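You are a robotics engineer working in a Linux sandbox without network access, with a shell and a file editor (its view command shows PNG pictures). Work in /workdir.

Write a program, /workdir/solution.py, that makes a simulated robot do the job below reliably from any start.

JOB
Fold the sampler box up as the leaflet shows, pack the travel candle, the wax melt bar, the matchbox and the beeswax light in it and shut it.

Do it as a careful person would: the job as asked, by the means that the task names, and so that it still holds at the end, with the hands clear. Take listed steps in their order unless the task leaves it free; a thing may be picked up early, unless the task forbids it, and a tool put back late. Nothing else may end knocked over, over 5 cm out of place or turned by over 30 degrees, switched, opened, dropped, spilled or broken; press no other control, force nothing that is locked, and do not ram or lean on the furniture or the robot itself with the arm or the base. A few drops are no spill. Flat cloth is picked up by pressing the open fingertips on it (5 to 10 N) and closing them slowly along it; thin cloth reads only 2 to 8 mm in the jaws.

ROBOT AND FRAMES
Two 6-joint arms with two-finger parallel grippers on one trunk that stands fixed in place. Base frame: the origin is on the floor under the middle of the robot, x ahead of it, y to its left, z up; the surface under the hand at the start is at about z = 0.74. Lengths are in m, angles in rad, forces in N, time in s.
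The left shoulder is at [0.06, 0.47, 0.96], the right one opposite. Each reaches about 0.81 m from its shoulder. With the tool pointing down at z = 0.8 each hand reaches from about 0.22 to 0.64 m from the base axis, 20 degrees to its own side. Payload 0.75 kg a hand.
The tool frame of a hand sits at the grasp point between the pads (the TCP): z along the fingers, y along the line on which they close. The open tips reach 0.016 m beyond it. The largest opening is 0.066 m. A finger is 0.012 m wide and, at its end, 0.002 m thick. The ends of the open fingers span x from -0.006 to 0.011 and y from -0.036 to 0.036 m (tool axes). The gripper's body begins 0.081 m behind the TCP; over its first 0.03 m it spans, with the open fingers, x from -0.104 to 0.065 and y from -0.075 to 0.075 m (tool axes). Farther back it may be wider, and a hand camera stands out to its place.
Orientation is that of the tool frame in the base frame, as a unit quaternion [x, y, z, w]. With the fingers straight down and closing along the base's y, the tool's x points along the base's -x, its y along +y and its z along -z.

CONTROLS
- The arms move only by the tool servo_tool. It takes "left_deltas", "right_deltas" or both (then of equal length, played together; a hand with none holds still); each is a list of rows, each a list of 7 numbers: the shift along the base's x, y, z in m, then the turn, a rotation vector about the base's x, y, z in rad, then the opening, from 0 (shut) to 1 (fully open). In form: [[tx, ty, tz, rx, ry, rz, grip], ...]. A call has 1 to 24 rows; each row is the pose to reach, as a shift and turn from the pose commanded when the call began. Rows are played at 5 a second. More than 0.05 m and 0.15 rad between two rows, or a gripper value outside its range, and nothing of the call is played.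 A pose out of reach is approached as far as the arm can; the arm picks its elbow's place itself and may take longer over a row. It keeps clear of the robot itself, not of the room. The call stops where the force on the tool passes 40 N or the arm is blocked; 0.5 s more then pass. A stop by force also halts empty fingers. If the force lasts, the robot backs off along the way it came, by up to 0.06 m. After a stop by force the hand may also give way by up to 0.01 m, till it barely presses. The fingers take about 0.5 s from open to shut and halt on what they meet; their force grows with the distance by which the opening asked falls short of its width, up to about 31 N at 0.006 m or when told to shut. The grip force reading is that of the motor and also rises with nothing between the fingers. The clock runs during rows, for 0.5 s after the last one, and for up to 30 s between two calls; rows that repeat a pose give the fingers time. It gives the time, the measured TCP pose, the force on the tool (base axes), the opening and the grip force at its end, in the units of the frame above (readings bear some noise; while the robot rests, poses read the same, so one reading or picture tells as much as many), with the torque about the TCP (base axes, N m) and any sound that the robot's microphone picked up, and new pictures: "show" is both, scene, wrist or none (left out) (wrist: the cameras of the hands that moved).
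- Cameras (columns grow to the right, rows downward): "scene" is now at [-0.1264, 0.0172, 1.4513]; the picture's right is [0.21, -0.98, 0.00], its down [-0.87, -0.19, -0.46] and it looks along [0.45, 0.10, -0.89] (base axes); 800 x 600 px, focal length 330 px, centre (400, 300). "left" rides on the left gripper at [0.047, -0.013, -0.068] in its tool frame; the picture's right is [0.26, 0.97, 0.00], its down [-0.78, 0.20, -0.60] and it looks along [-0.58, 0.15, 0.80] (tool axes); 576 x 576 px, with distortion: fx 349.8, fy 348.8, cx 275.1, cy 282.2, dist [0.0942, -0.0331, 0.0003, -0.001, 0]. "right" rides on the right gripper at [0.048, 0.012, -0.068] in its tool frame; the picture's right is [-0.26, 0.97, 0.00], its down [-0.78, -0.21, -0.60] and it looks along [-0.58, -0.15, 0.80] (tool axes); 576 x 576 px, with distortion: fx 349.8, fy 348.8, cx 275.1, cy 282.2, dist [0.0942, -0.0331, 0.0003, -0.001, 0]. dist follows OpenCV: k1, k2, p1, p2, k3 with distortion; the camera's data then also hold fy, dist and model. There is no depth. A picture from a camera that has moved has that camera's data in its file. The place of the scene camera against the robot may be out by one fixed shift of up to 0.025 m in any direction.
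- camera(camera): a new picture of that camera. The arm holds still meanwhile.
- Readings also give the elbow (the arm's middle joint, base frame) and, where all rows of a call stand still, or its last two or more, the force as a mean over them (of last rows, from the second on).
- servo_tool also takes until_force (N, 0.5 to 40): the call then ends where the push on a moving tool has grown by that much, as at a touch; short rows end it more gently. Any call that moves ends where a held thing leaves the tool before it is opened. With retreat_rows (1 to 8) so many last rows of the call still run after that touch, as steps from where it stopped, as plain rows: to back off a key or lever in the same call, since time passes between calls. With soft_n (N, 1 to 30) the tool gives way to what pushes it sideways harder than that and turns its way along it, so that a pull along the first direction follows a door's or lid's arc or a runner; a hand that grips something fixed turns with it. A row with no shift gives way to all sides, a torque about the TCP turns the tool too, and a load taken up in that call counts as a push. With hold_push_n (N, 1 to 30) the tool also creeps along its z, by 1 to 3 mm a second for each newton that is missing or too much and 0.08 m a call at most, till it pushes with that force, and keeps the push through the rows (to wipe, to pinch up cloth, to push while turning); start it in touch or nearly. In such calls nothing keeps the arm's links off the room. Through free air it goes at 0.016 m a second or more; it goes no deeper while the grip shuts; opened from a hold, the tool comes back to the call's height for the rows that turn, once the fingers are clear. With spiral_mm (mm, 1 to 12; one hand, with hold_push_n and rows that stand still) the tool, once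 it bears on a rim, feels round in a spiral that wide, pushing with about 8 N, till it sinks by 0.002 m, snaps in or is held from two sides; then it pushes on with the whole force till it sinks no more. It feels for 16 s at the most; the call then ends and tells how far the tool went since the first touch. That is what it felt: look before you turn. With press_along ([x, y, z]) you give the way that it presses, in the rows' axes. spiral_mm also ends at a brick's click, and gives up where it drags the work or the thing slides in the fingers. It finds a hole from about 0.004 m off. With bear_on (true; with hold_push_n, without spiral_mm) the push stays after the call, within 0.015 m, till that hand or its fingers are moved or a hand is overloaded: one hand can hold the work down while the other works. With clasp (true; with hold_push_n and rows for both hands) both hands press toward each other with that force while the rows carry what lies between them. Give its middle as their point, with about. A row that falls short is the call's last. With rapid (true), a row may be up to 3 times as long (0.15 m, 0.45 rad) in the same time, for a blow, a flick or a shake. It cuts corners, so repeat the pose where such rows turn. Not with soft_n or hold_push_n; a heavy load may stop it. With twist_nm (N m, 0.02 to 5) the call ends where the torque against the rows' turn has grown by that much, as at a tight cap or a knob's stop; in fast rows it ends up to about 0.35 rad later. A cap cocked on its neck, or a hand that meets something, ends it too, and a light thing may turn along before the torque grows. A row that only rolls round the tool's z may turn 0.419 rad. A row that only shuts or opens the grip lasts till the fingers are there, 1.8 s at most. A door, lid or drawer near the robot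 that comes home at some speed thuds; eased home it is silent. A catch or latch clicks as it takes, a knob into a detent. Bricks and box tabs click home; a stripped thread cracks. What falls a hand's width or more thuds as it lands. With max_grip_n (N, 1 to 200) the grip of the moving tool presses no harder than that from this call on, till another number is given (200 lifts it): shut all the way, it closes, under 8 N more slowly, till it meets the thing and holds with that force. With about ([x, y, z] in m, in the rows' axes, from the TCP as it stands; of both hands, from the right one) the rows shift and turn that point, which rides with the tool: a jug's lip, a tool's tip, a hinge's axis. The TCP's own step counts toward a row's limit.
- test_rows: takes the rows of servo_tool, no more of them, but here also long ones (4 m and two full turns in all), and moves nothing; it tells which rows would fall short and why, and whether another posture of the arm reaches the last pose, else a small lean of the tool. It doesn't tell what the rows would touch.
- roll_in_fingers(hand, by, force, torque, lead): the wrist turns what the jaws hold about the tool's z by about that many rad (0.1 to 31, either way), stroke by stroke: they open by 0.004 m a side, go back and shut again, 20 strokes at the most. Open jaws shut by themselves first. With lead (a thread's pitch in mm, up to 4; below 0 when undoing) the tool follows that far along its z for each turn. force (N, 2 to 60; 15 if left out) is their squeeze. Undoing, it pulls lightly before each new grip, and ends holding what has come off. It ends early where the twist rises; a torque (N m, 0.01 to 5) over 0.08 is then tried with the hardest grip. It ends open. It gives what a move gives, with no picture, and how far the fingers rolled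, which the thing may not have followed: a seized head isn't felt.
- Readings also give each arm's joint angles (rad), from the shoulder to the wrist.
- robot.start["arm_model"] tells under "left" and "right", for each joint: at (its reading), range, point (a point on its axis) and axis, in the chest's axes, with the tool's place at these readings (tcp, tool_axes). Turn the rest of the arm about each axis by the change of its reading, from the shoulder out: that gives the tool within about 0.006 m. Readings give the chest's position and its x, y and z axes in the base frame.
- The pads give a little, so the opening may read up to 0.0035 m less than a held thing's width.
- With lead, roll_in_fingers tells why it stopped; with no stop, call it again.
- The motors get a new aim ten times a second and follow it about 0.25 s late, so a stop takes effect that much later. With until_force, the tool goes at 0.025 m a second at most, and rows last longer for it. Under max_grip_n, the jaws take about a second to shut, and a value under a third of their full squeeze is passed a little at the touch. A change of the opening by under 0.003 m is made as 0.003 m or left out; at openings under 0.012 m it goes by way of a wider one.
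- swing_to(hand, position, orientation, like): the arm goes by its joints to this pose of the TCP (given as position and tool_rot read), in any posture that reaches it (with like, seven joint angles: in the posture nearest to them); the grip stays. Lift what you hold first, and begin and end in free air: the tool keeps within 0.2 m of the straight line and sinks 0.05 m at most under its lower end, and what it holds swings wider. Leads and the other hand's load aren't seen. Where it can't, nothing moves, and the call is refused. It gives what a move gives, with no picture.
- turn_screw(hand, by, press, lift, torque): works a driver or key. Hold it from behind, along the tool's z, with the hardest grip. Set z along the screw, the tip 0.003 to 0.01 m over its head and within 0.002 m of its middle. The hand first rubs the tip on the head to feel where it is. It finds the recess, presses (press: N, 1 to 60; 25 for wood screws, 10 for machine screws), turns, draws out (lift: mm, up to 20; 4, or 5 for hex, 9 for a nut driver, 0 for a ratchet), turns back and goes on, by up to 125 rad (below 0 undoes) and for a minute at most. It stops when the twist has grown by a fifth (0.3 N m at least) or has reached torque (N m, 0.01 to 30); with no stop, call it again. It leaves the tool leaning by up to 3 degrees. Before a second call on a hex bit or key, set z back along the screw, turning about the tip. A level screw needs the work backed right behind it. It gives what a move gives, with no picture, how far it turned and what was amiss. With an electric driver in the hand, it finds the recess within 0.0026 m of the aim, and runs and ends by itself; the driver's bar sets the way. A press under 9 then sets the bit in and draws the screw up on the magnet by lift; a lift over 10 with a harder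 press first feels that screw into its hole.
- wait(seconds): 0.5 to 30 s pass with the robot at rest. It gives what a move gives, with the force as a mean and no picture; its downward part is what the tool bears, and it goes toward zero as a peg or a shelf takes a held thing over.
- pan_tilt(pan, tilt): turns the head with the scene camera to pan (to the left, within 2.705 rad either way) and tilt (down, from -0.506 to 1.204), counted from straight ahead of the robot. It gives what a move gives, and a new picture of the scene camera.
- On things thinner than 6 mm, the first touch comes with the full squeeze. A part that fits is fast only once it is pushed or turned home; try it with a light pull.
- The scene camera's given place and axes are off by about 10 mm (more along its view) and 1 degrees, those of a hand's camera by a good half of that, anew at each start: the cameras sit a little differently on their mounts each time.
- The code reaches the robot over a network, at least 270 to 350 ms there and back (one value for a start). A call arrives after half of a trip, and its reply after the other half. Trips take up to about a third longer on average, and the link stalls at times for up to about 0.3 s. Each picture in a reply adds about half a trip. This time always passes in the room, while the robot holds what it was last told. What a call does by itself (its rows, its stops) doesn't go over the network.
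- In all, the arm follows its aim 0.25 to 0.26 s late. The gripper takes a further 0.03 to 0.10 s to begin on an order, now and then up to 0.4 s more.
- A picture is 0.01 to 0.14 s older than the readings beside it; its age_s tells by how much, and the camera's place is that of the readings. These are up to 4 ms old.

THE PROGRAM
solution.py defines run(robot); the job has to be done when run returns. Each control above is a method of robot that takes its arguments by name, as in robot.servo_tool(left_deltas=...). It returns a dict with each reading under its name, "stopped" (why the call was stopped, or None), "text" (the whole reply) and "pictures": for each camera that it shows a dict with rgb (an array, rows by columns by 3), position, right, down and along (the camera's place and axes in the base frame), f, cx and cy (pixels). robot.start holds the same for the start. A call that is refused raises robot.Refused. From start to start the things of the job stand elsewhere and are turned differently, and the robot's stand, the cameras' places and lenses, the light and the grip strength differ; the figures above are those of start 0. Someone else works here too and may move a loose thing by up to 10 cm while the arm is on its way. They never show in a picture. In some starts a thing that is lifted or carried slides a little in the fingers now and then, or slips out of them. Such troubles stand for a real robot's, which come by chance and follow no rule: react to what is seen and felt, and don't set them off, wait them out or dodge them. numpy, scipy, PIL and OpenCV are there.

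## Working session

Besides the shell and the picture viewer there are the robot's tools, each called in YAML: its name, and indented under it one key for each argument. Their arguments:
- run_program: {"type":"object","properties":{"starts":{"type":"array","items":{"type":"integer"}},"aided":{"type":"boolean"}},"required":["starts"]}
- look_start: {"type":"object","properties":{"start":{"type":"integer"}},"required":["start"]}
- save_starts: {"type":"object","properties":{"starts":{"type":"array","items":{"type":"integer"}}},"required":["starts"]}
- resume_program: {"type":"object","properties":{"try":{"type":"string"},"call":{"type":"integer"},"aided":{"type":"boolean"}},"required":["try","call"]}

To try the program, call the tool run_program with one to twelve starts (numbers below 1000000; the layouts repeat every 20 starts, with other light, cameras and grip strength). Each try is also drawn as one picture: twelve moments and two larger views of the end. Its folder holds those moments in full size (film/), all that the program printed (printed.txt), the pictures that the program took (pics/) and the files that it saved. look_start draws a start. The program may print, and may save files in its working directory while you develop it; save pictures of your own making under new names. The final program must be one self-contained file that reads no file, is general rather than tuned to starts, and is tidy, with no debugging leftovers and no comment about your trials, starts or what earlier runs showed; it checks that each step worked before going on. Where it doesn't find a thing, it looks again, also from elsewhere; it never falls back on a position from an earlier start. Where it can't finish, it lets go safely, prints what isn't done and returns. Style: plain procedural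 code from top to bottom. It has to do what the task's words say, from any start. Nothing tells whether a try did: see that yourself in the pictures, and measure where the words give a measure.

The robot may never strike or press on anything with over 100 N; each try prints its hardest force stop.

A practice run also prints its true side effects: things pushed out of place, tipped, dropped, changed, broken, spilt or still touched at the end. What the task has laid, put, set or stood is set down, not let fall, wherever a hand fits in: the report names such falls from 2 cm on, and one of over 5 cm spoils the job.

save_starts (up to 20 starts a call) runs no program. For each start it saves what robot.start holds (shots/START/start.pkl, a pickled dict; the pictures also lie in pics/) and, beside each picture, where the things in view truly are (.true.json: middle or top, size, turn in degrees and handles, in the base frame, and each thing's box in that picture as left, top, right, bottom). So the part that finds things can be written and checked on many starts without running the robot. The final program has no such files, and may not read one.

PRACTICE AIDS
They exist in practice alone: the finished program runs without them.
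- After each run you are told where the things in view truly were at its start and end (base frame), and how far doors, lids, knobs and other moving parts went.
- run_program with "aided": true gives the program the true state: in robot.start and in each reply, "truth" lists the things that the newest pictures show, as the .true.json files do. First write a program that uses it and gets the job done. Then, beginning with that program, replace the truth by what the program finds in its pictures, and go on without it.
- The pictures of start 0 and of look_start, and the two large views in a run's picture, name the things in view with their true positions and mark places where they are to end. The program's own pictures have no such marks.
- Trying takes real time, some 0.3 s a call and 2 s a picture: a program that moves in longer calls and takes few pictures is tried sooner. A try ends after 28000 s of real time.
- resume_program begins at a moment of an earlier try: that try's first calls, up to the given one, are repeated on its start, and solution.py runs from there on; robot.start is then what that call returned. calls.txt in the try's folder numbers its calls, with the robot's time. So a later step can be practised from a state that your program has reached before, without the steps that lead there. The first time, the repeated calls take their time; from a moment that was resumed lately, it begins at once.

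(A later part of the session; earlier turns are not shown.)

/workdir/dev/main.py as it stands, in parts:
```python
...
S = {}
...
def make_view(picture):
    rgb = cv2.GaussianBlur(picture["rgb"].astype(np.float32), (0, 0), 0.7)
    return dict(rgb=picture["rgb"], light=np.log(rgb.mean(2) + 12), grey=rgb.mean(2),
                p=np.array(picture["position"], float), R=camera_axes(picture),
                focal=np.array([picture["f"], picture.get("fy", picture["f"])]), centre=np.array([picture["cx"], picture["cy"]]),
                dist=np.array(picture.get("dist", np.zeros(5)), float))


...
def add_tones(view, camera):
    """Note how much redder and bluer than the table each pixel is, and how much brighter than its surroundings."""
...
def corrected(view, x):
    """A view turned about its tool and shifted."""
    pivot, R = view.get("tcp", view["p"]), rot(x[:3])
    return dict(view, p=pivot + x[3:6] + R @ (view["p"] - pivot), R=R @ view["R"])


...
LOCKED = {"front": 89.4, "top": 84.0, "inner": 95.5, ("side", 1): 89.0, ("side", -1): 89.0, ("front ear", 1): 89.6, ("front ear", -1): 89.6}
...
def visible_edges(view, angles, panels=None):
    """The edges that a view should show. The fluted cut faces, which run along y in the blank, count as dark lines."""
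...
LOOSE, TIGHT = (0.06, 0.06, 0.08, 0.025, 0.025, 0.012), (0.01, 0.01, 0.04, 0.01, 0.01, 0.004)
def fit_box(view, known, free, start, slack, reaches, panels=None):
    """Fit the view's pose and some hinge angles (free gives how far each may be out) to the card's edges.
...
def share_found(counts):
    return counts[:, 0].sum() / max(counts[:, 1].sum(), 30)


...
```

View /workdir/pics/m.png

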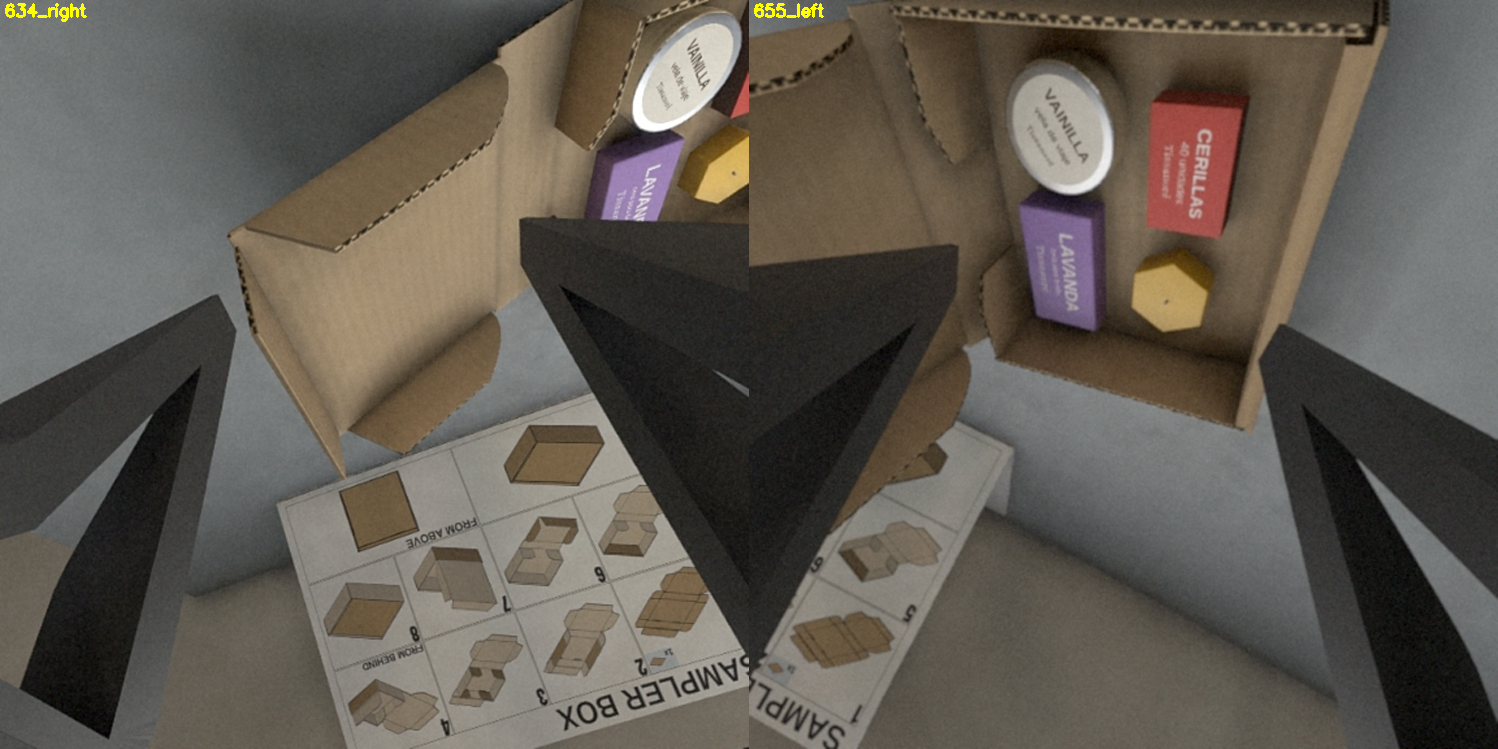

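```bash
cd /workdir; sed -n '18,25p;76,137p;164,262p' dev/main.py
```

```text
class Failed(Exception):
    """A step could not be done."""


# ---------------------------------------------------------------- geometry

        t = t + R @ (point - step @ point)
        R = R @ step
    return R @ m["tcp"] + t, R @ m["axes"], np.array(points), np.array(axes)


def inverse(hand, q, p, R):
    """Joint angles near q for a tool pose, and how far they fall short."""
    low, high = S["arm"][hand]["range"].T
    for _ in range(40):
        p1, R1, points, axes = forward(hand, q)
        error = np.r_[p - p1, 0.2 * cv2.Rodrigues(R @ R1.T)[0].ravel()]
        if np.linalg.norm(error) < 5e-5:
            break
        jac = np.vstack([np.cross(axes, p1 - points).T, 0.2 * axes.T])
        step = jac.T @ np.linalg.solve(jac @ jac.T + 1e-5 * np.eye(6), error)
        q = np.clip(q + step * min(1.0, 0.25 / (np.abs(step).max() + 1e-12)), low, high)
    return q, np.linalg.norm(error)


def joint_lead(hand, q, side):
    """How far each joint's command has to lead it against friction and sag."""
    p, _, points, axes = forward(hand, q)
    lever = 0.4 * (points[1] + points[2]) + 0.35 * (points[2] + points[4]) + 0.45 * (points[4] + p) - 2.4 * points[1]
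    load = 9.81 * axes[1] @ np.cross(UP, lever)
    lead = side * np.array([0.003, 0.0085 + 0.0016 * abs(load), 0.009, 0.0032, 0.0055, 0.0033])
    lead[1] -= 0.0034 * load
    return lead


def joints(hand):
    """Measured joint angles, refined by the finer pose reading."""
    q = np.array(S["reply"][hand + "_joint angles"])[JOINTS]
    R = Rotation.from_quat(S["reply"][hand + "_tool_rot"]).as_matrix()
    return inverse(hand, q, np.array(S["reply"][hand + "_position"]), R)[0]


def true_pose(hand, q):
    """The tool's pose for some joint readings, set right by what the hand's camera has shown."""
    p, R = forward(hand, q + S["offset"][hand])[:2]
    return p + S["shift"][hand], S["twist"][hand] @ R


def pose(hand):
    """Where the tool is."""
    return true_pose(hand, joints(hand))


def goal(hand):
    """Where the tool was last sent."""
    return true_pose(hand, S["goal"][hand])


def solve(hand, q, p, R):
    q, short = inverse(hand, q + S["offset"][hand], p - S["shift"][hand], S["twist"][hand].T @ R)
    return q - S["offset"][hand], short


def pushing(hand, where, force, torque=np.zeros(3)):
    """Where to send the tool so that, held up at a pose, its fingertips push with a force and a torque."""
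    q = solve(hand, S["goal"][hand], *where[:2])[0]
    p, R, points, axes = forward(hand, q)
    return true_pose(hand, q + (np.cross(axes, p + 0.016 * R[:, 2] - points) @ force + axes @ torque) / STIFFNESS) + where[2:]
def camera_axes(picture):
    return Rotation.from_matrix(np.c_[picture["right"], picture["down"], picture["along"]]).as_matrix()


def anchor(hand, side):
    """Take the measured posture as the one that the present command stands for."""
    S["side"][hand] = side
    S["goal"][hand] = q = joints(hand)
    S["command"][hand] = q + joint_lead(hand, q, side)


def between(a, b, step=0.03):
    """Poses on the straight way from a to b, without a."""
    shift, vector = b[0] - a[0], rotvec(b[1] @ a[1].T)
    n = int(max(np.linalg.norm(shift) / step, np.linalg.norm(vector) / min(0.12, 8 * step))) + 1
    return [(a[0] + shift * k / n, rot(vector * k / n) @ a[1]) for k in range(1, n + 1)]


def plan(hand, path):
    """Joint commands for a path, each joint led by its friction in the way that it is about to go."""
    q = held = S["goal"][hand]
    side, grip, steps = S["side"][hand], S["grip"][hand], []
    for point in path:
        target, short = solve(hand, q, point[0], point[1])
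        if short > 0.002:
            raise Failed(f"the {hand} hand cannot reach {np.round(point[0], 3)}")
        moving = ((np.abs(target - held) > 0.0012) | ((target - held) * side > 0)) & (hand not in S["holding"])
        side, held = np.where(moving, np.sign(target - held), side), np.where(moving, target, held)
        if not steps:
            steps.append((q + joint_lead(hand, q, side), q, side, grip))
        q, grip = target, point[2] if len(point) > 2 else grip
        steps.append((q + joint_lead(hand, q, side), q, side, grip))
    return steps


def bridge(last, aims):
    """Rows, short enough for the controls, that lead from one set of joint commands to the next."""
    def short_enough(hand, commands):
        poses = [forward(hand, q)[:2] for q in commands]
        return np.abs(commands[1] - commands[0]).max() < 0.25 and all(
            np.linalg.norm(p1 - p0) < 0.046 and np.linalg.norm(rotvec(R1 @ R0.T)) < 0.138 for (p0, R0), (p1, R1) in zip(poses, poses[1:]))

    n = 1
    while not all(short_enough(hand, np.linspace(last[hand][0], aim[0], n + 1)) for hand, aim in aims.items()):
        n += 1
    return [{hand: (*[a + (b - a) * k for a, b in zip(last[hand][:2], aim)], *aim[2:]) for hand, aim in aims.items()}
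            for k in np.arange(1, n + 1) / n]


def schedule(paths):
    """Rows in which the hands pass the points of their paths together."""
    plans = {hand: plan(hand, path) for hand, path in paths.items()}
    last, rows = {hand: (S["command"][hand], S["goal"][hand]) for hand in plans}, []
    for index in range(max(len(steps) for steps in plans.values())):
        aims = {hand: steps[min(index, len(steps) - 1)] for hand, steps in plans.items()}
        rows, last = rows + bridge(last, aims), aims
    return rows


def drive(paths, touch=False, **options):
    """Play a path for one hand or both; with touch the arms may be left pressing on something.

    Card that slides from between the fingers does not end a path; any other stop is a failure."""
    rows = schedule(paths)
    while rows:
        part, arguments = rows[:24], dict(options)
        for hand in paths:
            p0, R0 = forward(hand, S["command"][hand])[:2]
            deltas = arguments[hand + "_deltas"] = []
            for row in part:
                S["command"][hand], S["goal"][hand], S["side"][hand], S["grip"][hand] = row[hand]
                p, R = forward(hand, S["command"][hand])[:2]
                deltas.append([float(v) for v in (*(p - p0), *rotvec(R @ R0.T), S["grip"][hand])])
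        stopped = call("servo_tool", **arguments)["stopped"]
        if not stopped:
            rows = rows[24:]
            continue
        for hand in HANDS:
            anchor(hand, np.zeros(6))
        row = re.search(r"row (\d+).*held thing", stopped)
        if S["load"] or not row:
            raise Failed(f"the move was stopped: {stopped}")
        rows = rows[min(int(row[1]), len(part)) - 1:]
        rows = bridge({hand: (S["command"][hand], S["goal"][hand]) for hand in paths}, rows[0]) + rows[1:]
    if not touch:
        for hand in paths:
            anchor(hand, S["side"][hand])


def settle(hand, where, within=0.001):
    """Move through free air and correct what the arm missed, allowing for joints that overshoot when they turn back."""
    drive({hand: between(goal(hand), where)})
    for _ in range(3):
        if np.linalg.norm(pose(hand)[0] - where[0]) < within:
            break
        error = solve(hand, S["goal"][hand], *where[:2])[0] - S["goal"][hand]
        back = (error * S["side"][hand] < 0) & (np.abs(error) > 0.0012)
        S["command"][hand] = S["command"][hand] - S["side"][hand] * back * OVERSHOOT
        drive({hand: between(goal(hand), where)})
```

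```bash
cd /workdir; sed -n '1307,1461p;1520,1556p' dev/main.py; grep -n 'AJAR' dev/main.py | head -2; sed -n '924,938p' dev/main.py
```

```text
def grasps(hand, name, place):
    """Ways to take a thing, the handiest first: tool orientation, width, and the turn that it is off by."""
    centre, options = np.r_[place[:2], TABLE + GRASP_Z], []
    others = [(S["items"][other][:2], ITEMS[other]["radius"]) for other in S["items"] if other != name]
    walls = clearance(footprint([part for part in box_parts() if part[:, 2].max() > 0.02], [S["box"]]))
    inward, pivot = unit(np.r_[shoulder(hand)[:2] - place[:2], 0]), S["arm"][hand]["point"][1]
    for (angle, width), skew, flip in product(ITEMS[name]["grips"], (0, 12, -12, 24, -24), (0, 180)):
        if skew and width > 0.045:
            continue
        level = turn(UP, np.degrees(place[2]) + angle + skew + flip - 90) @ DOWN
        tips = [centre[:2] + s * (width / 2 + 0.012) * level[:2, 1] for s in (1, -1)]
        cost = abs(skew) / 6 + 0.4 * (1 - level[:, 0] @ inward) + 3 * (width > ITEMS[name]["grips"][0][1])
        cost += 6 * sum(np.linalg.norm(tip - other) < radius + 0.006 for tip in tips for other, radius in others)
        cost += 400 * np.maximum(0.02 - on_map(walls, tips), 0).sum()
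        for tilt, sideways in product((0, 12, -12, 24, -24, 35, -35), (0, 10, -10)):
            R = level @ turn(Y, tilt) @ turn(X, sideways)
            if np.linalg.norm(centre - 0.2 * R[:, 2] - pivot) < 0.59:
                body = centre + np.array([[-0.14, 0, -0.12], [0, 0.09, -0.09], [0, -0.09, -0.09], [0.075, 0, -0.09]]) @ R.T
                crowded = ((body[:, 0] > 0.58) & (on_map(S["room"], body) < 0.01)).sum()
                options.append((cost + abs(tilt) / 8 + abs(sideways) / 2 + 5 * crowded, R, width, skew))
    return [option[1:] for option in sorted(options, key=lambda option: option[0])]


def within_reach(hand, p, R):
    """Whether a hand gets to a pose along its fingers without straightening its wrist."""
    above = (p - 0.1 * R[:, 2], R)
    try:
        steps = plan(hand, swing(hand, goal(hand), above) + between(above, (p, R)))
    except Failed:
        return False
    return min(abs(step[1][4]) for step in steps[-5:]) > 0.2


def choose_grasp(hand, name, place):
    for grasp in grasps(hand, name, place)[:25]:
        if within_reach(hand, np.r_[place[:2], TABLE + GRASP_Z], grasp[0]):
            return grasp
    raise Failed(f"the {name} is out of reach")


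def spy(hand, name, reach):
    """Look for a thing near where it was with a hand's camera; tells how far off it is, or None."""
    last = S["items"][name]
    place = find_item(hand_view(hand), name, last, reach)
    if place is None:
        return None
    place[2] = last[2] + wrap(place[2] - last[2], np.radians(ITEMS[name]["period"])) * (ITEMS[name]["period"] > 1)
    S["items"][name] = place
    return np.linalg.norm((place - last) * [1, 1, 0.03])


def holds(hand, width):
    return abs(S["reply"][hand + "_width"] + 0.0015 - width) < 0.006


def pick(hand, name):
    """Close in on a thing by sight and grip it."""
    height = 0.1
    for _ in range(6):
        R, width, skew = choose_grasp(hand, name, S["items"][name])
        centre = np.r_[S["items"][name][:2], TABLE + GRASP_Z]
        if height > 0.05:
            travel(hand, (centre - height * R[:, 2], R), 1)
        else:
            drive({hand: swing(hand, goal(hand), (centre - height * R[:, 2], R))})
        off = spy(hand, name, 0.14 if height > 0.05 else 0.03)
        if off is None and height > 0.05:
            raise Failed(f"the {name} is not where it was")
        if off is not None and height < 0.05 and off < 0.012:
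            break
        height = 0.1 if off is None or off > 0.04 else 0.04
    else:
        raise Failed(f"the {name} is not seen clearly")
    centre = np.r_[S["items"][name][:2], TABLE + GRASP_Z + 0.012 * abs(R[2, 1])]
    settle(hand, (centre - 0.036 * R[:, 2], R), 0.002)
    opening = min(1.0, (width + (0.012 if skew else 0.022)) / OPENING)
    drive({hand: [(centre - back * R[:, 2], R, opening) for back in (0.036, 0.024, 0.012, 0, 0)]})
    shut_fingers(hand, 14)
    if not holds(hand, width):
        raise Failed(f"the {name} is not gripped")
    S["load"] = dict(hand=hand, name=name, R=R, width=width)


def release(hand, wider):
    """Open the fingers a little where they are and lift them clear."""
    (p, R), opening = pose(hand), min(1.0, (S["reply"][hand + "_width"] + wider) / OPENING)
    drive({hand: [(p, R, opening)] * 3 + [(p + z * UP, R) for z in (0.015, 0.035, 0.06) if p[2] < TABLE + 0.2]}, max_grip_n=200)


def check_load():
    if not holds(S["load"]["hand"], S["load"]["width"]):
        raise Failed(f"the {S['load']['name']} has slipped from the fingers")


def set_down(p, R):
    """Lower the held thing till it stands, and let go of it."""
    hand, name = S["load"]["hand"], S["load"]["name"]
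    drive({hand: between(goal(hand), (p + 0.012 * UP, R), 0.02)}, touch=True)
    drive({hand: [(p + z * UP, R) for z in (0.012, 0.006, 0.001, -0.004, -0.004)]}, touch=True)
    check_load()
    if pose(hand)[0][2] > p[2] + 0.009:
        raise Failed(f"something is in the {name}'s way")
    S["load"], S["items"][name] = None, np.r_[p[:2], S["items"][name][2]]
    release(hand, 0.0105)


def free_spots(hand, name):
    """Places where a thing is in nothing's way and can be taken again, the nearest first."""
    spots = np.array(list(product(np.arange(0.28, 0.62, 0.01), side_of(hand) * np.arange(0.1, 0.66, 0.01))))
    gaps = [on_map(S["room"], spots) + 0.01, on_map(S["busy"], spots) - 0.005]
    gaps += [np.linalg.norm(spots - place[:2], axis=1) - ITEMS[other]["radius"] - 0.005 for other, place in S["items"].items() if other != name]
    tight = np.maximum(0.025 + ITEMS[name]["radius"] - np.array(gaps), 0).sum(0)
    reach = np.linalg.norm(spots - shoulder(hand)[:2], axis=1)
    beyond = spots + 0.14 * unit(spots - shoulder(hand)[:2])
    awkward = np.abs(reach - np.clip(reach, 0.28, 0.55)) + 0.3 * (beyond[:, 0] > 0.56) * np.maximum(0.04 - on_map(S["room"], beyond), 0)
    awkward += 0.4 * np.maximum(spots[:, 0] - 0.57, 0)
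    return spots[np.argsort(np.linalg.norm(spots - S["items"][name][:2], axis=1) + 30 * (tight + awkward))]


def put_aside():
    """Stand the held thing on a free spot, turned so that it is easy to take again."""
    hand, name, R = S["load"]["hand"], S["load"]["name"], S["load"]["R"]
    off = wrap(bearing(-R[:, 0]) - bearing(goal(hand)[0] - shoulder(hand)))
    for place in free_spots(hand, name)[:1200]:
        p = np.r_[place, TABLE + GRASP_Z + 0.012 * abs(R[2, 1])]
        change = bearing(p - shoulder(hand)) + np.clip(off, -2.6, 2.6) * (abs(off) > 1.6) - bearing(-R[:, 0])
        if within_reach(hand, p, rot(change * UP) @ R):
            break
    else:
        raise Failed(f"there is no room for the {name}")
    S["items"][name][2] += change
    R = S["load"]["R"] = rot(change * UP) @ R
    height = CARRY_Z if S["angles"] else 0.055
    travel(hand, (np.r_[place, TABLE + height], R), None, height)
    set_down(p, R)


def slot(name, height):
    """The tool's pose over a thing's place in the box."""
    origin, axes = box_frame()
    return origin + axes @ [-S["near"] * SLOTS[name][0], -S["near"] * SLOTS[name][1], height], axes @ slant(0, 0, S["near"] * X)


def is_in_box(name):
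    origin, axes = box_frame()
    return np.all(np.abs((S["items"][name][:2] - origin[:2]) @ axes[:2, :2]) < (0.073, 0.063))


# ---------------------------------------------------------------- the job

HEAD_TILT, TRIES, AJAR = 1.0, 7, 156.0
# Where the box stands for each part of the work: ahead of the robot, and toward the hand at its front wall.
SIDES_AT, FRONT_AT, WINGS_AT, PACKING_AT = (0.407, 0.086), (0.412, -0.025), (0.405, 0.135), (0.39, 0.0)


def clear_away(name):
    """Move a thing aside where it lies in the way of the folding."""
    if on_map(S["busy"], S["items"][name]) < ITEMS[name]["radius"] + 0.012:
        hand = hand_for(name)
        pick(hand, name)
        put_aside()
        if spy(hand, name, 0.05) is None:
            raise Failed(f"the {name} is not where it was put")


def bring(place):
    """Slide the box to where the next step is within reach of both hands."""
    (f, b, n), target = roles(), station(place)
    start, sent, weights = S["box"], None, np.array([1, 1, 0.2])
    for near_enough in (0.009, 0.009, 0.009, 0.012, 0.015, 0.02):
        if S["locked"]:
            hand, point, R = f, mm(75 * n, -70, 135), slant(0, 0, n * X)
        elif angle_of(("side", n)) > 75:
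            hand, point, R = b, mm(50 * n, 90, 115), slant(0, -5, Y)
        else:
            hand, point, R = f, mm(0, -120, 90), slant(0, 10, -Y)
        make_way(b if hand == f else f)
        watch(hand, point, R)
        if np.abs(way_to(target) * weights).max() < near_enough:
            return
        if S["locked"]:
            carry(f, "front", mm(0, -112, 0), n * X, target)
        elif angle_of(("side", n)) > 75:
            carry(b, ("side", n), mm(124 * n, 40, 0), Y, target)
        else:
            followed = 1.0 if sent is None else np.clip(-way_to(start) * weights @ sent / (sent @ sent), 0.6, 1.0)
            start, sent = S["box"], way_to(target) / followed * weights
            drag({b: (mm(0, 200, 2.8), slant(0, -10, Y), 7), f: (mm(0, -120, 2.8), R, 10)}, start + sent / weights)
    raise Failed("the box does not slide to its place")


def crease(hand, name, edge, R, view, end=80.0, over=20.0):
1457:HEAD_TILT, TRIES, AJAR = 1.0, 7, 156.0
1753:                     for span in ((start, 128, 23), (128, AJAR, 8))]
def swing(hand, a, b):
    """Poses on the straight way from a to b, with the wrist rolling the way that its range allows."""
    def upright(z):
        return rot(np.cross(-UP, z) / np.sinc(np.arccos(min(1.0, -z[2])) / np.pi))

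    def heading(p, R):
        inward = bearing(p - shoulder(hand)) + np.pi
        return inward + wrap(bearing(upright(R[:, 2]).T @ R[:, 0]) - inward)

    first, last, path = heading(*a), heading(*b), []
    n = 1 + int(max(np.linalg.norm(b[0] - a[0]) / 0.03, np.hypot(last - first, np.linalg.norm(b[1][:, 2] - a[1][:, 2])) / 0.12))
    for k in np.arange(1, n + 1) / n:
        R = upright(unit(a[1][:, 2] + k * (b[1][:, 2] - a[1][:, 2]))) @ rot((first + k * (last - first) - np.pi) * UP) @ DOWN
        path.append((a[0] + k * (b[0] - a[0]), R))
    return path
```

```bash
cd /workdir; sed -n '140,163p;283,290p;358,476p;1486,1519p' dev/main.py; cat dev/tr.py
```

```text
def call(name, **arguments):
    S["reply"] = {**S["reply"], **getattr(S["robot"], name)(**arguments)}
    S["clicks"] += S["reply"]["text"].count("click")
    return S["reply"]


def begin(robot):
    start = robot.start
    S.update(robot=robot, reply=start, clicks=0, arm={}, offset={}, shift={}, twist={}, goal={}, command={}, side={}, grip={},
             mount={}, given={}, holding={}, load=None, locked=False, table={}, scene=np.zeros(6), items={},
             packed=set(), fallen=set(), angles={}, box=np.zeros(3))
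    chest = np.array(start["chest position"])
    for hand in HANDS:
        m = start["arm_model"][hand]
        S["arm"][hand] = dict(point=np.array(m["point"])[JOINTS] + chest, axis=unit(np.array(m["axis"])[JOINTS]),
                              at=np.array(m["at"])[JOINTS], range=np.array(m["range"])[JOINTS] + [0.04, -0.04],
                              tcp=np.array(m["tcp"]) + chest, axes=Rotation.from_matrix(np.array(m["tool_axes"]).T).as_matrix())
        S["offset"][hand], S["shift"][hand], S["twist"][hand] = np.zeros(6), np.zeros(3), np.eye(3)
        S["grip"][hand] = min(1.0, start[hand + "_width"] / OPENING)
        anchor(hand, np.zeros(6))
        picture, (p, R) = start["pictures"][hand], pose(hand)
        S["given"][hand] = ((picture["position"] - p) @ R, R.T @ camera_axes(picture))


def make_view(picture):
    rgb = cv2.GaussianBlur(picture["rgb"].astype(np.float32), (0, 0), 0.7)
    return dict(rgb=picture["rgb"], light=np.log(rgb.mean(2) + 12), grey=rgb.mean(2),
                p=np.array(picture["position"], float), R=camera_axes(picture),
                focal=np.array([picture["f"], picture.get("fy", picture["f"])]), centre=np.array([picture["cx"], picture["cy"]]),
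                dist=np.array(picture.get("dist", np.zeros(5)), float))


def block(near, far):
    """Points along the edges of a block between two rectangles, each given as x from, x to, y from, y to and z in mm."""
    ends = [[(x0, y0, z), (x1, y0, z), (x1, y1, z), (x0, y1, z)] for x0, x1, y0, y1, z in (near, far)]
    return np.linspace(*np.array(ends) / 1000, 10).reshape(-1, 3)


FINGER = [block((-2, 7.9, 0, 2.1, 16), (-26, 22, 5, 28, -50)), block((-24, 24, 4, 25, -44), (-30, 30, 4, 25, -56)),
          block((-30, 30, 4, 25, -56), (-22, 22, 3, 24, -81))]
PALM = [block((-26, 26, -76, 76, -81), (-26, 26, -76, 76, -108)), block((-48, 28, -28, 28, -92), (-48, 28, -28, 28, -200)),
        block((26, 65, -24, 24, -76), (26, 65, -24, 24, -102)), block((-130, -48, -22, 22, -100), (-130, -48, -22, 22, -148))]


def arm_parts(hand, fingers_only=False):
    """Convex pieces that cover an arm, as points in the base frame."""
    q, half = joints(hand), S["reply"][hand + "_width"] / 2
    p, R = true_pose(hand, q)
    parts = [(points + [0, half, 0]) * [1, s, 1] for points in FINGER for s in (1, -1)]
    if S["load"] and S["load"]["hand"] == hand:
        long, wide = 1000 * ITEMS[S["load"]["name"]]["radius"], 500 * S["load"]["width"]
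        parts.append(block((-long, long, -wide, wide, -2), (-long, long, -wide, wide, 21)))
    parts = [p + points @ R.T for points in parts + ([] if fingers_only else PALM)]
    shoulder, elbow, wrist = forward(hand, q)[2][[1, 2, 4]]
    cube = block((-40, 40, -40, 40, -40), (-40, 40, -40, 40, 40))
    return parts + ([] if fingers_only else [np.vstack([cube + a, cube + b]) for a, b in ((shoulder, elbow), (elbow, wrist))])


def flatten(view, image, centre, half, step):
    """A picture as seen from above on the table's plane: rows go along x and columns along y."""
    ticks = np.arange(-half, half + 1) * step
    points = np.stack(np.meshgrid(centre[0] + ticks, centre[1] + ticks, [TABLE], indexing="ij"), -1)[:, :, 0]
    ahead = (points - view["p"]) @ view["R"][:, 2] > 0.6 * np.linalg.norm(points - view["p"], axis=-1)
    pixels = np.where(ahead[..., None], project(view, points), -9).astype(np.float32)
    return cv2.remap(image.astype(np.float32), pixels, None, cv2.INTER_LINEAR)


def mark_arms(view, camera):
    """Note where the robot covers the picture."""
    mask = np.zeros(view["grey"].shape, np.uint8)
    for hand in HANDS:
        for points in arm_parts(hand, hand == camera):
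            depth = (points - view["p"]) @ view["R"][:, 2]
            if (depth > 0.006).sum() > 2:
                outline = cv2.convexHull(np.clip(project(view, points[depth > 0.006]), -9000, 9000).astype(np.int32))
                cv2.fillConvexPoly(mask, outline, 1)
                margin = 4 if hand == camera else 3 + 0.008 * view["focal"][0] / max(depth.mean(), 0.08)
                cv2.polylines(mask, [outline], True, 1, int(2 * margin))
    view["arm"] = mask.astype(np.float32)


def add_tones(view, camera):
    """Note how much redder and bluer than the table each pixel is, and how much brighter than its surroundings."""
    level = np.log(cv2.GaussianBlur(view["rgb"].astype(np.float32), (0, 0), 0.9) + 8)
    red, blue, bright = level[..., 0] - level[..., 1], level[..., 2] - level[..., 1], level.mean(2)
    usable = (view["arm"] < 0.5) & (view["grey"] > 45)
    if camera not in S["table"]:
        flat = flatten(view, np.dstack([red, blue, usable]), (0.46, 0), 120, 0.004)[75:165]
        flat = flat[flat[..., 2] > 0.99]
        warmth = flat[:, 0] - flat[:, 1]
        S["table"][camera] = np.median(flat[warmth < np.percentile(warmth, 10) + 0.1, :2], 0)
    small = cv2.resize(np.dstack([bright * usable, usable]), None, fx=0.125, fy=0.125, interpolation=cv2.INTER_AREA)
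    small = cv2.GaussianBlur(small, (0, 0), 0.005 * view["focal"][0] / (view["p"][2] - TABLE))
    around = cv2.resize(small[..., 0] / (small[..., 1] + 1e-4), bright.shape[::-1])
    view.update(red=red - S["table"][camera][0], blue=blue - S["table"][camera][1], bright=bright - around)
    view["warm"] = view["red"] - view["blue"]


def likeness(view, name):
    """From 1 where a pixel has the colour of a thing to -1 where it has not, and 0 where the picture cannot tell."""
    red, blue, bright = view["red"], view["blue"], view["bright"]
    margin = {
        "box": np.minimum(red - blue - 0.25, -blue - 0.6 * red - 0.03) / 0.08,
        "table": np.minimum(0.075 - np.hypot(red, blue), 0.4 * (0.25 - np.abs(bright + 0.05))) / 0.02,
        "wax melt bar": np.minimum(red - 0.07, blue - 0.14) / 0.06,
        "matchbox": np.minimum(red + 0.5 * np.minimum(blue, 0) - 0.3, 0.12 - blue) / 0.08,
        "travel candle": np.min([bright - 0.15, 2 * (0.28 - np.abs(red - blue)), 2 * (0.16 - blue)], 0) / 0.08,
        "bare tin": np.minimum(red - blue - 0.045, 0.24 - np.abs(red) - np.abs(blue)) / 0.025,
        "beeswax light": (-blue - 0.43 - np.maximum(0, -0.3 * bright)) / 0.06,
    }[name]
    return np.clip(margin, -1, 1) * (view["arm"] < 0.5) * (view["grey"] > 28)


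def corrected(view, x):
    """A view turned about its tool and shifted."""
    pivot, R = view.get("tcp", view["p"]), rot(x[:3])
    return dict(view, p=pivot + x[3:6] + R @ (view["p"] - pivot), R=R @ view["R"])


def hand_view(hand):
    """A picture of a hand's camera, placed by the calibrated mount and pose."""
    view = make_view(call("camera", camera=hand)["pictures"][hand])
    given_p, given_R = S["given"][hand]
    if hand not in S["mount"]:
        mount, agree = fit_mount(dict(view, p=given_p, R=given_R), S["reply"][hand + "_width"])
        if agree < 0.8:
            raise Failed(f"the {hand} camera does not show the fingertips clearly")
        S["mount"][hand] = mount
    R = view["R"] @ given_R.T
    p, R = true_pose(hand, inverse(hand, joints(hand), view["p"] - R @ given_p, R)[0])
    view.update(p=p + R @ S["mount"][hand][0], R=R @ S["mount"][hand][1], tcp=p)
    mark_arms(view, hand)
    add_tones(view, hand)
    return view


def scene_view():
    view = corrected(make_view(call("camera", camera="scene")["pictures"]["scene"]), S["scene"])
    mark_arms(view, "scene")
    add_tones(view, "scene")
    return view


# ---------------------------------------------------------------- the box

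# The box frame lies on the table under the middle of the bottom: y points to the lid, z up.
CARD = 0.0028
SIDE_X, WALL_Y, EAR_Y, WALL_TOP, LID_Y, FLAP_Y, WING_X = 0.0864, 0.0815, 0.0782, 0.1308, 0.1306, 0.2835, 0.0821
SIDE_HEIGHT, WALL_WIDTH = 0.0496, 0.0068


def find_blank():
    """Find the flat blank, and set both arms and the scene camera right by it."""
    S["scene"] = np.zeros(6)
    call("pan_tilt", pan=0.0, tilt=HEAD_TILT)
    S["box"] = first = scene_box()[1]
    S["near"] = 1 if np.cos(first[2]) < 0 else -1
    sights = []
    for hand, way in zip(roles(), (-1, 1)):
        k = side_of(hand)
        p, R = at(np.array([0, way * 0.195, 0.145]), slant(0, 0, way * Y))
        away = (p - shoulder(hand)) * [1, 1, 0]
        tour = [(p - unit(away) * max(np.linalg.norm(away) - 0.54, 0), R)]
        tour += [(mm(x, k * y, 140) + TABLE * UP, slant(toward_x, k * toward_y, camera_side)) for x, y, toward_x, toward_y, camera_side in (
            (390, 130, 0, 0, -X), (430, 140, 0, -45, -X), (440, 40, 0, -30, -k * Y), (420, 80, 0, 20, -X), (350, 60, 25, 15, -X))]
        for where in tour:
            travel(hand, where, 1)
            if look(hand, first=True):
                (origin, axes), (p, R) = box_frame(), pose(hand)
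                sights.append((hand, joints(hand), (p - origin) @ axes, axes.T @ R))
                calibrate(sights)
        if sum(sight[0] == hand for sight in sights) < 3:
            raise Failed(f"the {hand} camera does not show the blank")
        park(hand)
    view, second = scene_box()
    if np.abs((second - first) * [1, 1, 0.2]).max() > 0.012:
        raise Failed("the blank has moved")
    S["scene"] = fit_box(view, {}, {}, np.r_[0, 0, 0, S["box"][:2] - second[:2], 0], (0.01, 0.01, 0.07, 0.02, 0.02, 0.015), (8, 6, 4, 3, 2, 2))[0]
    view = corrected(view, S["scene"])
    survey(view, ITEMS)
    S["room"] = map_room(view)
    change = way_to(station(SIDES_AT))
    S["busy"] = clearance(footprint(box_parts(), [S["box"] + share * change for share in shares(change)] + [station(FRONT_AT)]))


"""dev only: tracing wrappers round main.py"""
import sys,os,glob,pickle,time,traceback
import main as M
from main import *
def short(n): return n if isinstance(n,str) else n[0].replace('front ','f').replace('back ','b')+('+' if n[1]>0 else '-')
TRUE={'front':'front wall','top':'wall top','inner':'inner wall','back':'back wall','lid':'lid','flap':'lid flap'}
for s,w in ((1,'right'),(-1,'left')):
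    TRUE.update({('side',s):w+' side',('front ear',s):w+' front ear',('back ear',s):w+' back ear',('wing',s):w+' lid wing'})
D=dict(calls=0,shown={},loud=set(),quiet=False,t0=time.time(),save=True)
def fm(v,n=1): return '('+' '.join(f'{a:.{n}f}' for a in v)+')'
def truth(): return {x['name'].replace('sampler box ',''):x for x in S['reply'].get('truth',[])}
def true_angles(): t=truth(); return {k:t[v]['now'] for k,v in TRUE.items() if v in t}
def true_box(): t=truth().get('sampler box'); return t and np.r_[t['centre'][:2],np.radians(t['yaw'])]
def tstr():
    t=truth()
    if not t: return ''
    A=true_angles(); s=' '.join(f'{short(k)}={v:.0f}' for k,v in A.items() if abs(D['shown'].get(k,0)-v)>1.5); D['shown'].update({k:v for k,v in A.items() if abs(D['shown'].get(k,0)-v)>1.5})
    b=t.get('sampler box')
    if b:
        now=np.r_[np.array(b['centre'])*1000-[0,0,741],b['yaw']]
        if np.abs(wrap(now-D.get('box',0),360)).max()>2 or b['tilt']: s+=f" box={fm(now,0)}"+(f" tilt={b['tilt']}" if b['tilt'] else ''); D['box']=now
    return s and 'T:'+s
def inbox(p): o,B=box_frame(); return fm((p-o)@B*1000,0)
def say(*a): print(f"#{D['calls']}",*a,flush=True,file=None if D.get('print') else open('trace.txt','a'))
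M.print=lambda *a:(print(*a),say(*a))
def caller(k=2): f=sys._getframe(k); return f.f_code.co_name
O={k:getattr(M,k) for k in('call','read_box','best_fit','push','find_item','find_box','attempt','fit_mount','shut_fingers','calibrate')}
def call(name,**a):
    r=O['call'](name,**a); D['calls']+=1
    for l in r['text'].split('\n'):
        if 'heard' in l: say(l[:60])
    if name=='servo_tool':
        for h in HANDS:
            F=np.array(r[h+'_contact_force']); m=np.linalg.norm(F); D.setdefault('log',[]).append((D['calls'],h,S['command'][h],joints(h),F,np.array(r[h+'_moment']),S['side'][h],S['goal'][h]))
            if m>D.get('force',30):
                f=sys._getframe(1)
                while f.f_back and f.f_code.co_name in('drive','push','settle','travel','shut_fingers'): f=f.f_back
                say('F',h[0],f'{m:.0f}',fm(F,0),f'{f.f_code.co_name}:{f.f_lineno}',*([fm((pose(h)[0]-S['holding'][h][0][0])*1000),fm(S['side'][h],0)] if h in S['holding'] else []))
    if r.get('stopped') and name=='servo_tool': say('STOP',r['stopped'][:70])
    return r
def best_fit(*a):
    r=O['best_fit'](*a); D.setdefault('fits',[]).extend([r]*(len(a)<5)); return r
def draw(view,x,angles,tag):
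    im=(255*(view['rgb'][:,:,::-1]/255.)**0.8).astype(np.uint8).copy()
    cv2.drawContours(im,cv2.findContours(view['arm'].astype(np.uint8),cv2.RETR_LIST,cv2.CHAIN_APPROX_NONE)[0],-1,(255,0,255),1)
    e=visible_edges(corrected(view,x),angles)
    for u,c in zip(e['pixel'],e['crease']): cv2.circle(im,tuple(u.round().astype(int)),1,(255,128,0) if c else (0,200,0),-1)
    cv2.imwrite(f"fit{tag}.jpg",im)
def read_box(hand,view,unknown=None,first=False):
    box,A=S['box'].copy(),dict(S['angles']); t0=time.time(); D['fits']=[]; ok=O['read_box'](hand,view,unknown,first); x,angles,counts,_=max(D['fits'],key=merit); names=list(unknown or {}); TA=true_angles()
    if not D['quiet'] or not ok or names:
        say(f"look {hand[0]} {share_found(counts):.2f}"+('' if ok else ' FAILED'),f"r={fm(np.degrees(x[:3]),0)} d={fm(x[3:6]*1000,0)}",
          ' '.join(f"{short(k)}={angles.get(k,0):.0f}"+(f"/{TA[k]:.0f}" if k in TA else '')+(f"[{counts[family([k]),0].sum():.0f}]" if counts[family([k]),0].sum()<20 else '') for k in names),
          (D['shown'].update({k:TA[k] for k in names if k in TA}) or tstr()),f'{time.time()-t0:.0f}s'*(time.time()-t0>12),*[f'!{short(k)}={angles.get(k,0):.0f}/{v:.0f}' for k,v in TA.items() if k not in names and abs(angles.get(k,0)-v)>5])
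    save(D['calls'])
    new=S['box']; S['box']=box; tag=f"{D['calls']:04d}{hand[0]}"; draw(view,x,angles,tag); S['box']=new
    keep={k:v for k,v in view.items() if k in('rgb','p','R','focal','centre','dist','tcp')}; keep['arm']=view['arm'].astype(np.uint8); keep['table']=S['table'].get(hand)
    os.makedirs('views',exist_ok=True); pickle.dump((keep,A,box,names,TA,true_box(),unknown),open(f"views/{tag}.pkl",'wb'))
    return ok
def rep(h,tag=''):
    r=S['reply']; p,R=pose(h)
    say(tag,h[0],f"tip={inbox(p+R@[0.003,0,0.016])} miss={fm((p-goal(h)[0])@box_frame()[1]*1000,0)} F={fm(np.array(r[h+'_contact_force'])@box_frame()[1],0)} w={r[h+'_width']*1000:.0f}",tstr())
def push(hand,stroke,**o):
    who=caller()
    if who not in D['loud']: return O['push'](hand,stroke,**o)
    n=D.get('chunk',99)
    for k in range(0,len(stroke),n):
        O['push'](hand,stroke[k:k+n],**o); r=S['reply']; O['call']('camera',camera=D.get('camera',hand)); D['calls']+=1; rep(hand,who)
def find_item(view,name,guess,reach):
    p=O['find_item'](view,name,guess,reach); t=truth().get(name); e=''
    if t and p is not None: e='err '+fm((p[:2]-t['centre'][:2])*1000,0)+f" {np.degrees(wrap(p[2]-np.radians(t['yaw']),np.radians(ITEMS[name]['period']))):.0f}"
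    if p is None or not D['quiet']: say('spy',name.split()[-1],p is not None and fm(p[:2]*1000,0),e)
    return p
def find_box(view,*a):
    p,s=O['find_box'](view,*a); say(f'find_box {s:.2f}',fm(p*[1000,1000,57.3],0),tstr()); return p,s
def fit_mount(*a):
    r=O['fit_mount'](*a); say(f'mount {r[1]:.2f}'); return r
def calibrate(sights):
    O['calibrate'](sights); h=sights[-1][0]; o,B=box_frame(); tb=true_box()
    say('cal',h[0],fm(np.degrees(S['offset'][h])),'res',*[fm((true_pose(k,q)[0]-o-B@p)*1000,0) for k,q,p,R in sights if k==h and len(sights)%6==0],tb is not None and fm(np.r_[(S['box']-tb)[:2]*1000,np.degrees(wrap(S['box'][2]-tb[2]))]))
def save(tag):
    pickle.dump((D['calls'],{k:(v.astype(np.float16) if k in('room','busy') else v) for k,v in S.items() if k not in('robot','reply')}),open(f"state_{tag}.pkl",'wb'))
def attempt(robot,step,*a):
    save(D['calls']); say('==',step.__name__,*a,f"t={S['reply']['time']:.0f} real={time.time()-D['t0']:.0f}"); return O['attempt'](robot,step,*a)
for k in O: setattr(M,k,globals().get(k) if k!='shut_fingers' else O[k])
def resume(robot,run,tag):
    S.update(robot=robot,reply=robot.start,clicks=0,load=None,table={},scene=np.zeros(6),items={},near=1); st=pickle.load(open((glob.glob(f'/workdir/runs/{run}') or sorted(glob.glob(f'/workdir/runs/{run}*')))[0]+f'/state_{tag}.pkl','rb'))
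    if isinstance(st,dict): st=(st['calls'],{k:v for k,v in st.items() if k not in('table',)})
    D['calls']=st[0]; S.update(offset=dict.fromkeys(HANDS,np.zeros(6)),locked=st[1]['angles'].get('inner',0)>85); S.update(st[1]); S['angles'].update(LOCKED if S['locked'] else {}); return roles()
def peek(tag='',cam='scene'): call('camera',camera=cam); say(tag,tstr())
def sync(): call('camera',camera='scene'); S['angles'].update(true_angles())
def mark(tag): save(tag); say('saved',tag)
def steps(robot,first,last=99):
    for _,*st in M.STEPS[first:last]:
        if not attempt(robot,*st): return False
    return True
def guarded(fn):
    def run(robot):
        try: fn(robot)
        except Exception as e: print('ERR',repr(e),[f'{t.name}:{t.lineno}' for t in traceback.extract_tb(e.__traceback__)][1:7])
        mark('z'); pickle.dump(D.get('log'),open('log.pkl','wb'))
    return run
def auto(robot,*cands):
    """resume from whichever (run, call) has the present robot time"""
    for run,c in cands:
        d=sorted(glob.glob(f'/workdir/runs/{run}'))[0]
        t=[float(l.split()[1]) for l in open(d+'/calls.txt') if l.split()[0]==str(c)]
        if t and abs(t[0]-robot.start['time'])<1.2:
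            r=resume(robot,run,c); S.setdefault('packed',set(ITEMS) if 'back' in S['angles'] else set()); S.setdefault('fallen',set()); say('resumed',run,c); return (run,c)+r
    raise RuntimeError(f"no candidate for {robot.start['time']}")
```

```bash
cd /workdir/runs; ls 128_start63 | head; for d in 11[0-9]_start* 12[0-2]_start*; do if [ -f $d/trace.txt ]; then l=$(sed -n '/== shut_lid/,$p' $d/trace.txt | grep -E 'look . .* (back|lid)=' | sed -n '2,3p' | sed -E 's/r=\([^)]*\) d=\([^)]*\) //; s/^#[0-9]+ look //' | cut -c1-110 | tr '\n' '|'); [ -n "$l" ] && echo "$d $l"; fi; done | tail -40
```

```text
calls.txt
film
film.png
pics
printed.txt
solution.py
112_start10 r 0.89 back=22/24 lid=1/0   !top=84/76 !inner=96/103|l 0.90 lid=64/63 flap=61/63 T:back=90 box=(391 12 0 179)  !top=84/76 !inner=96/103|
112_start11 r 0.93 back=19/18 lid=13/13 T:top=85 inner=95 box=(389 14 0 -180) |l 0.90 lid=65/64 flap=61/64  |
112_start13 r 0.95 back=17 lid=13/14 T:top=83 inner=96 |l 0.90 lid=64/64 flap=62/61 T:back=90 box=(398 1 0 179) |
112_start14 l 0.94 back=17 lid=15/16 T:top=83 inner=96 flap=61 |r 0.87 lid=67/66 flap=58/61 T:back=90 box=(393 -8 0 0) |
112_start15 r 0.77 back=23/24 lid=2/0  |l 0.90 lid=64/62 flap=57/64 T:back=90 box=(391 7 0 180) |
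112_start2 r 0.91 back=19/19 lid=12/12 T:top=86 inner=93 |l 0.89 lid=63/61 flap=65/68 T:back=90 box=(390 14 0 -179) |
112_start3 r 0.93 back=19 lid=14/14 T:top=83 inner=96 flap=59 |l 0.88 lid=66/66 flap=58/59 T: box=(390 8 0 180) |
112_start6 r 0.92 back=17/17 lid=15/14 T:top=84 inner=95 flap=64 |l 0.91 lid=67/72 flap=65/64 T:back=85 wing+=93 wing-=88 box=(407 11 0 -178) |
112_start8 r 0.91 back=18/18 lid=13/13 T:top=86 inner=93 flap=62 box=(392 8 0 -180) |l 0.83 lid=66/64 flap=55/62 T:back=90 box=(392 15 0 -178) |
115_start13 l 0.80 lid=83/57 flap=44/63   !back=90/75|
116_start13 l 0.66 lid=52/57 flap=21/62 T:bear-=88  !back=91/77|
117_start13 l 0.91 lid=46/46 flap=63/63 T:bear-=90 |l 0.91 lid=94/92  |
118_start21 l 0.95 back=20 lid=8/8 T:flap=62 |r 0.93 lid=67/67 flap=59/62 T:back=90 bear+=90 box=(374 -9 0 2) |
118_start24 r 0.95 back=18 lid=15/15 T:flap=59 |l 0.91 lid=64/65 flap=56/59 T:back=90 bear-=90 box=(412 10 0 -178) |
118_start25 r 0.96 back=20/19 lid=9/10 T: box=(397 7 0 178) |l 0.96 lid=66/66 flap=63/63 T:back=90 bear-=90 box=(398 10 0 179) |
118_start27 r 0.94 back=19/19 lid=14/14 T:flap=59 box=(387 5 0 180) |l 0.90 lid=65/66 flap=58/59 T:back=90 box=(395 11 0 -180) |
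118_start32 l 0.95 back=20 lid=12/12 T:flap=60 |r 0.89 lid=67/66 flap=58/60 T:back=90 bear+=90 box=(389 -11 0 0) |
118_start36 r 0.97 back=20 lid=11/12 T:top=85 inner=94 flap=60 |l 0.88 lid=65/65 flap=56/60 T:back=90 bear-=90 box=(391 13 0 178) |
118_start38 r 0.98 back=16 lid=16/17 T:top=84 inner=95 flap=58 |l 0.50 FAILED lid=45/75 flap=60/58 T:back=40 bear+=86 box=(375 95 0 -161)  !back=90/40|
122_start29 r 0.91 back=17 lid=11/11 T:flap=59 |l 0.88 lid=60/59 flap=58/59  |
122_start37 r 0.95 back=18 lid=14/14 T:top=85 inner=94 flap=62 box=(397 5 0 180) |l 0.87 lid=68/66 flap=55/61  |
122_start38 r 0.97 back=19/18 lid=12/12 T:top=84 inner=96 flap=59 box=(395 2 0 180) |l 0.91 lid=67/68 flap=58/59 T:bear+=90 |
122_start39 r 0.97 back=21 lid=9/10 T:flap=62 |l 0.89 lid=66/65 flap=57/62  |
122_start41 l 0.94 back=20/19 lid=10/12 T:flap=60 |r 0.93 lid=66/65 flap=60/60 T:bear-=90 |
122_start43 r 0.95 back=17 lid=15/15 T:top=84 inner=95 flap=60 |l 0.88 lid=65/65 flap=56/60  |
122_start46 r 0.94 back=16 lid=15/15 T:top=84 inner=95 flap=59 box=(389 10 0 179) |l 0.86 lid=69/72 flap=59/59  |
122_start48 r 0.94 back=16 lid=15/16 T:top=84 inner=95 flap=59 box=(396 6 0 179) |l 0.54 FAILED lid=59/58 flap=60/59   !back=89/32 !bear+=90/84|
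122_start50 r 0.93 back=19/18 lid=12/13  |l 0.93 lid=63/63 flap=62/63  |
122_start53 r 0.95 back=18 lid=10/10 T:top=85 inner=94 |l 0.89 lid=61/60 flap=59/60  |
122_start54 l 0.95 back=20 lid=12/13 T:flap=59 |r 0.92 lid=66/66 flap=56/59  |
```

```bash
cd /workdir/dev; cat > t70.py <<'E'
import json,sys,cv2,numpy as np
from main import *
import main as M
def load(run,name):
    d=json.load(open(f'/workdir/runs/{run}/pics/{name}.json')); d['rgb']=cv2.imread(f'/workdir/runs/{run}/pics/{name}.png')[:,:,::-1].copy()
    v=make_view(d); cam=name.split('_')[1]
    lv=np.log(cv2.GaussianBlur(d['rgb'].astype(np.float32),(0,0),1.5)+8)
    m=((v['grey']<62)&(lv[...,0]-lv[...,2]<0.2)).astype(np.uint8)
    v['arm']=cv2.dilate(cv2.morphologyEx(m,cv2.MORPH_OPEN,np.ones((5,5))),np.ones((9,9))).astype(np.float32)*(cam!='scene')
    add_tones(v,cam); return v
def draw(view,x,angles):
    im=(255*(view['rgb'][:,:,::-1]/255.)**0.7).astype(np.uint8).copy()
    e=visible_edges(corrected(view,x),angles)
    for u,c in zip(e['pixel'],e['crease']): cv2.circle(im,tuple(u.round().astype(int)),1,(255,128,0) if c else (0,200,0),-1)
    return im
if __name__=='__main__':
  S.update(table={},near=1,locked=True,load=None); ims=[]
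  A=dict(LOCKED); A.update({('wing',1):94,('wing',-1):89,'flap':62,('back ear',1):86,('back ear',-1):86})
  for name,box,starts in (('634_right',(0.39,0.0,np.pi),[(19,12),(23,2)]),('655_left',(0.37,0.085,np.radians(-161)),[(37,7),(50,15),(60,25),(40,45),(40,70),(80,20)])):
    v=load('128_start63',name); S['box']=np.array(box); res=[]
    for b,l in starts:
        a=dict(A,back=b,lid=l); S['angles']=a
        x=fit_box(v,a,{},np.zeros(6),LOOSE,(40,30,30,22,22,15,10,6,4,3,2))[0]
        r=fit_box(v,a,{k:8. for k in('back','lid','flap',('wing',1),('wing',-1),('back ear',1),('back ear',-1))},x,LOOSE,(20,15,10,8,5,3,2)); res.append(r)
        print(name,(b,l),round(share_found(r[2]),2),round(r[3]),{k:round(float(r[1][k])) for k in('back','lid','flap',('wing',1),('wing',-1),('back ear',1),('back ear',-1))},np.round(r[0][:6],3))
    r=max(res,key=merit); ims.append(draw(v,r[0],r[1]))
  cv2.imwrite('/workdir/pics/m.png',np.hstack(ims))
E
python t70.py
```

```text
634_right (19, 12) 0.95 284 {'back': 21, 'lid': 2, 'flap': 64, ('wing', 1): 95, ('wing', -1): 83, ('back ear', 1): 81, ('back ear', -1): 86} [ 0.004 -0.042  0.082  0.001 -0.016  0.002]
634_right (23, 2) 0.96 293 {'back': 19, 'lid': 1, 'flap': 64, ('wing', 1): 94, ('wing', -1): 83, ('back ear', 1): 82, ('back ear', -1): 87} [ 0.047 -0.044  0.082 -0.    -0.026 -0.005]
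655_left (37, 7) 0.84 223 {'back': 48, 'lid': 8, 'flap': 62, ('wing', 1): 89, ('wing', -1): 89, ('back ear', 1): 88, ('back ear', -1): 87} [-0.037  0.019  0.1   -0.006 -0.001  0.003]
655_left (50, 15) 0.82 257 {'back': 65, 'lid': 15, 'flap': 62, ('wing', 1): 95, ('wing', -1): 84, ('back ear', 1): 88, ('back ear', -1): 88} [-0.036  0.021  0.099 -0.005 -0.002  0.003]
655_left (60, 25) 0.83 261 {'back': 64, 'lid': 15, 'flap': 62, ('wing', 1): 95, ('wing', -1): 84, ('back ear', 1): 88, ('back ear', -1): 88} [-0.036  0.021  0.099 -0.005 -0.002  0.003]
655_left (40, 45) 0.77 243 {'back': 48, 'lid': 40, 'flap': 62, ('wing', 1): 95, ('wing', -1): 83, ('back ear', 1): 88, ('back ear', -1): 88} [-0.037  0.02   0.098 -0.006 -0.001  0.003]
655_left (40, 70) 0.69 212 {'back': 44, 'lid': 63, 'flap': 59, ('wing', 1): 85, ('wing', -1): 88, ('back ear', 1): 88, ('back ear', -1): 88} [-0.037  0.022  0.1   -0.005 -0.001  0.003]
655_left (80, 20) 0.64 193 {'back': 78, 'lid': 25, 'flap': 55, ('wing', 1): 94, ('wing', -1): 92, ('back ear', 1): 89, ('back ear', -1): 88} [-0.038  0.016  0.103 -0.006 -0.002  0.002]
```

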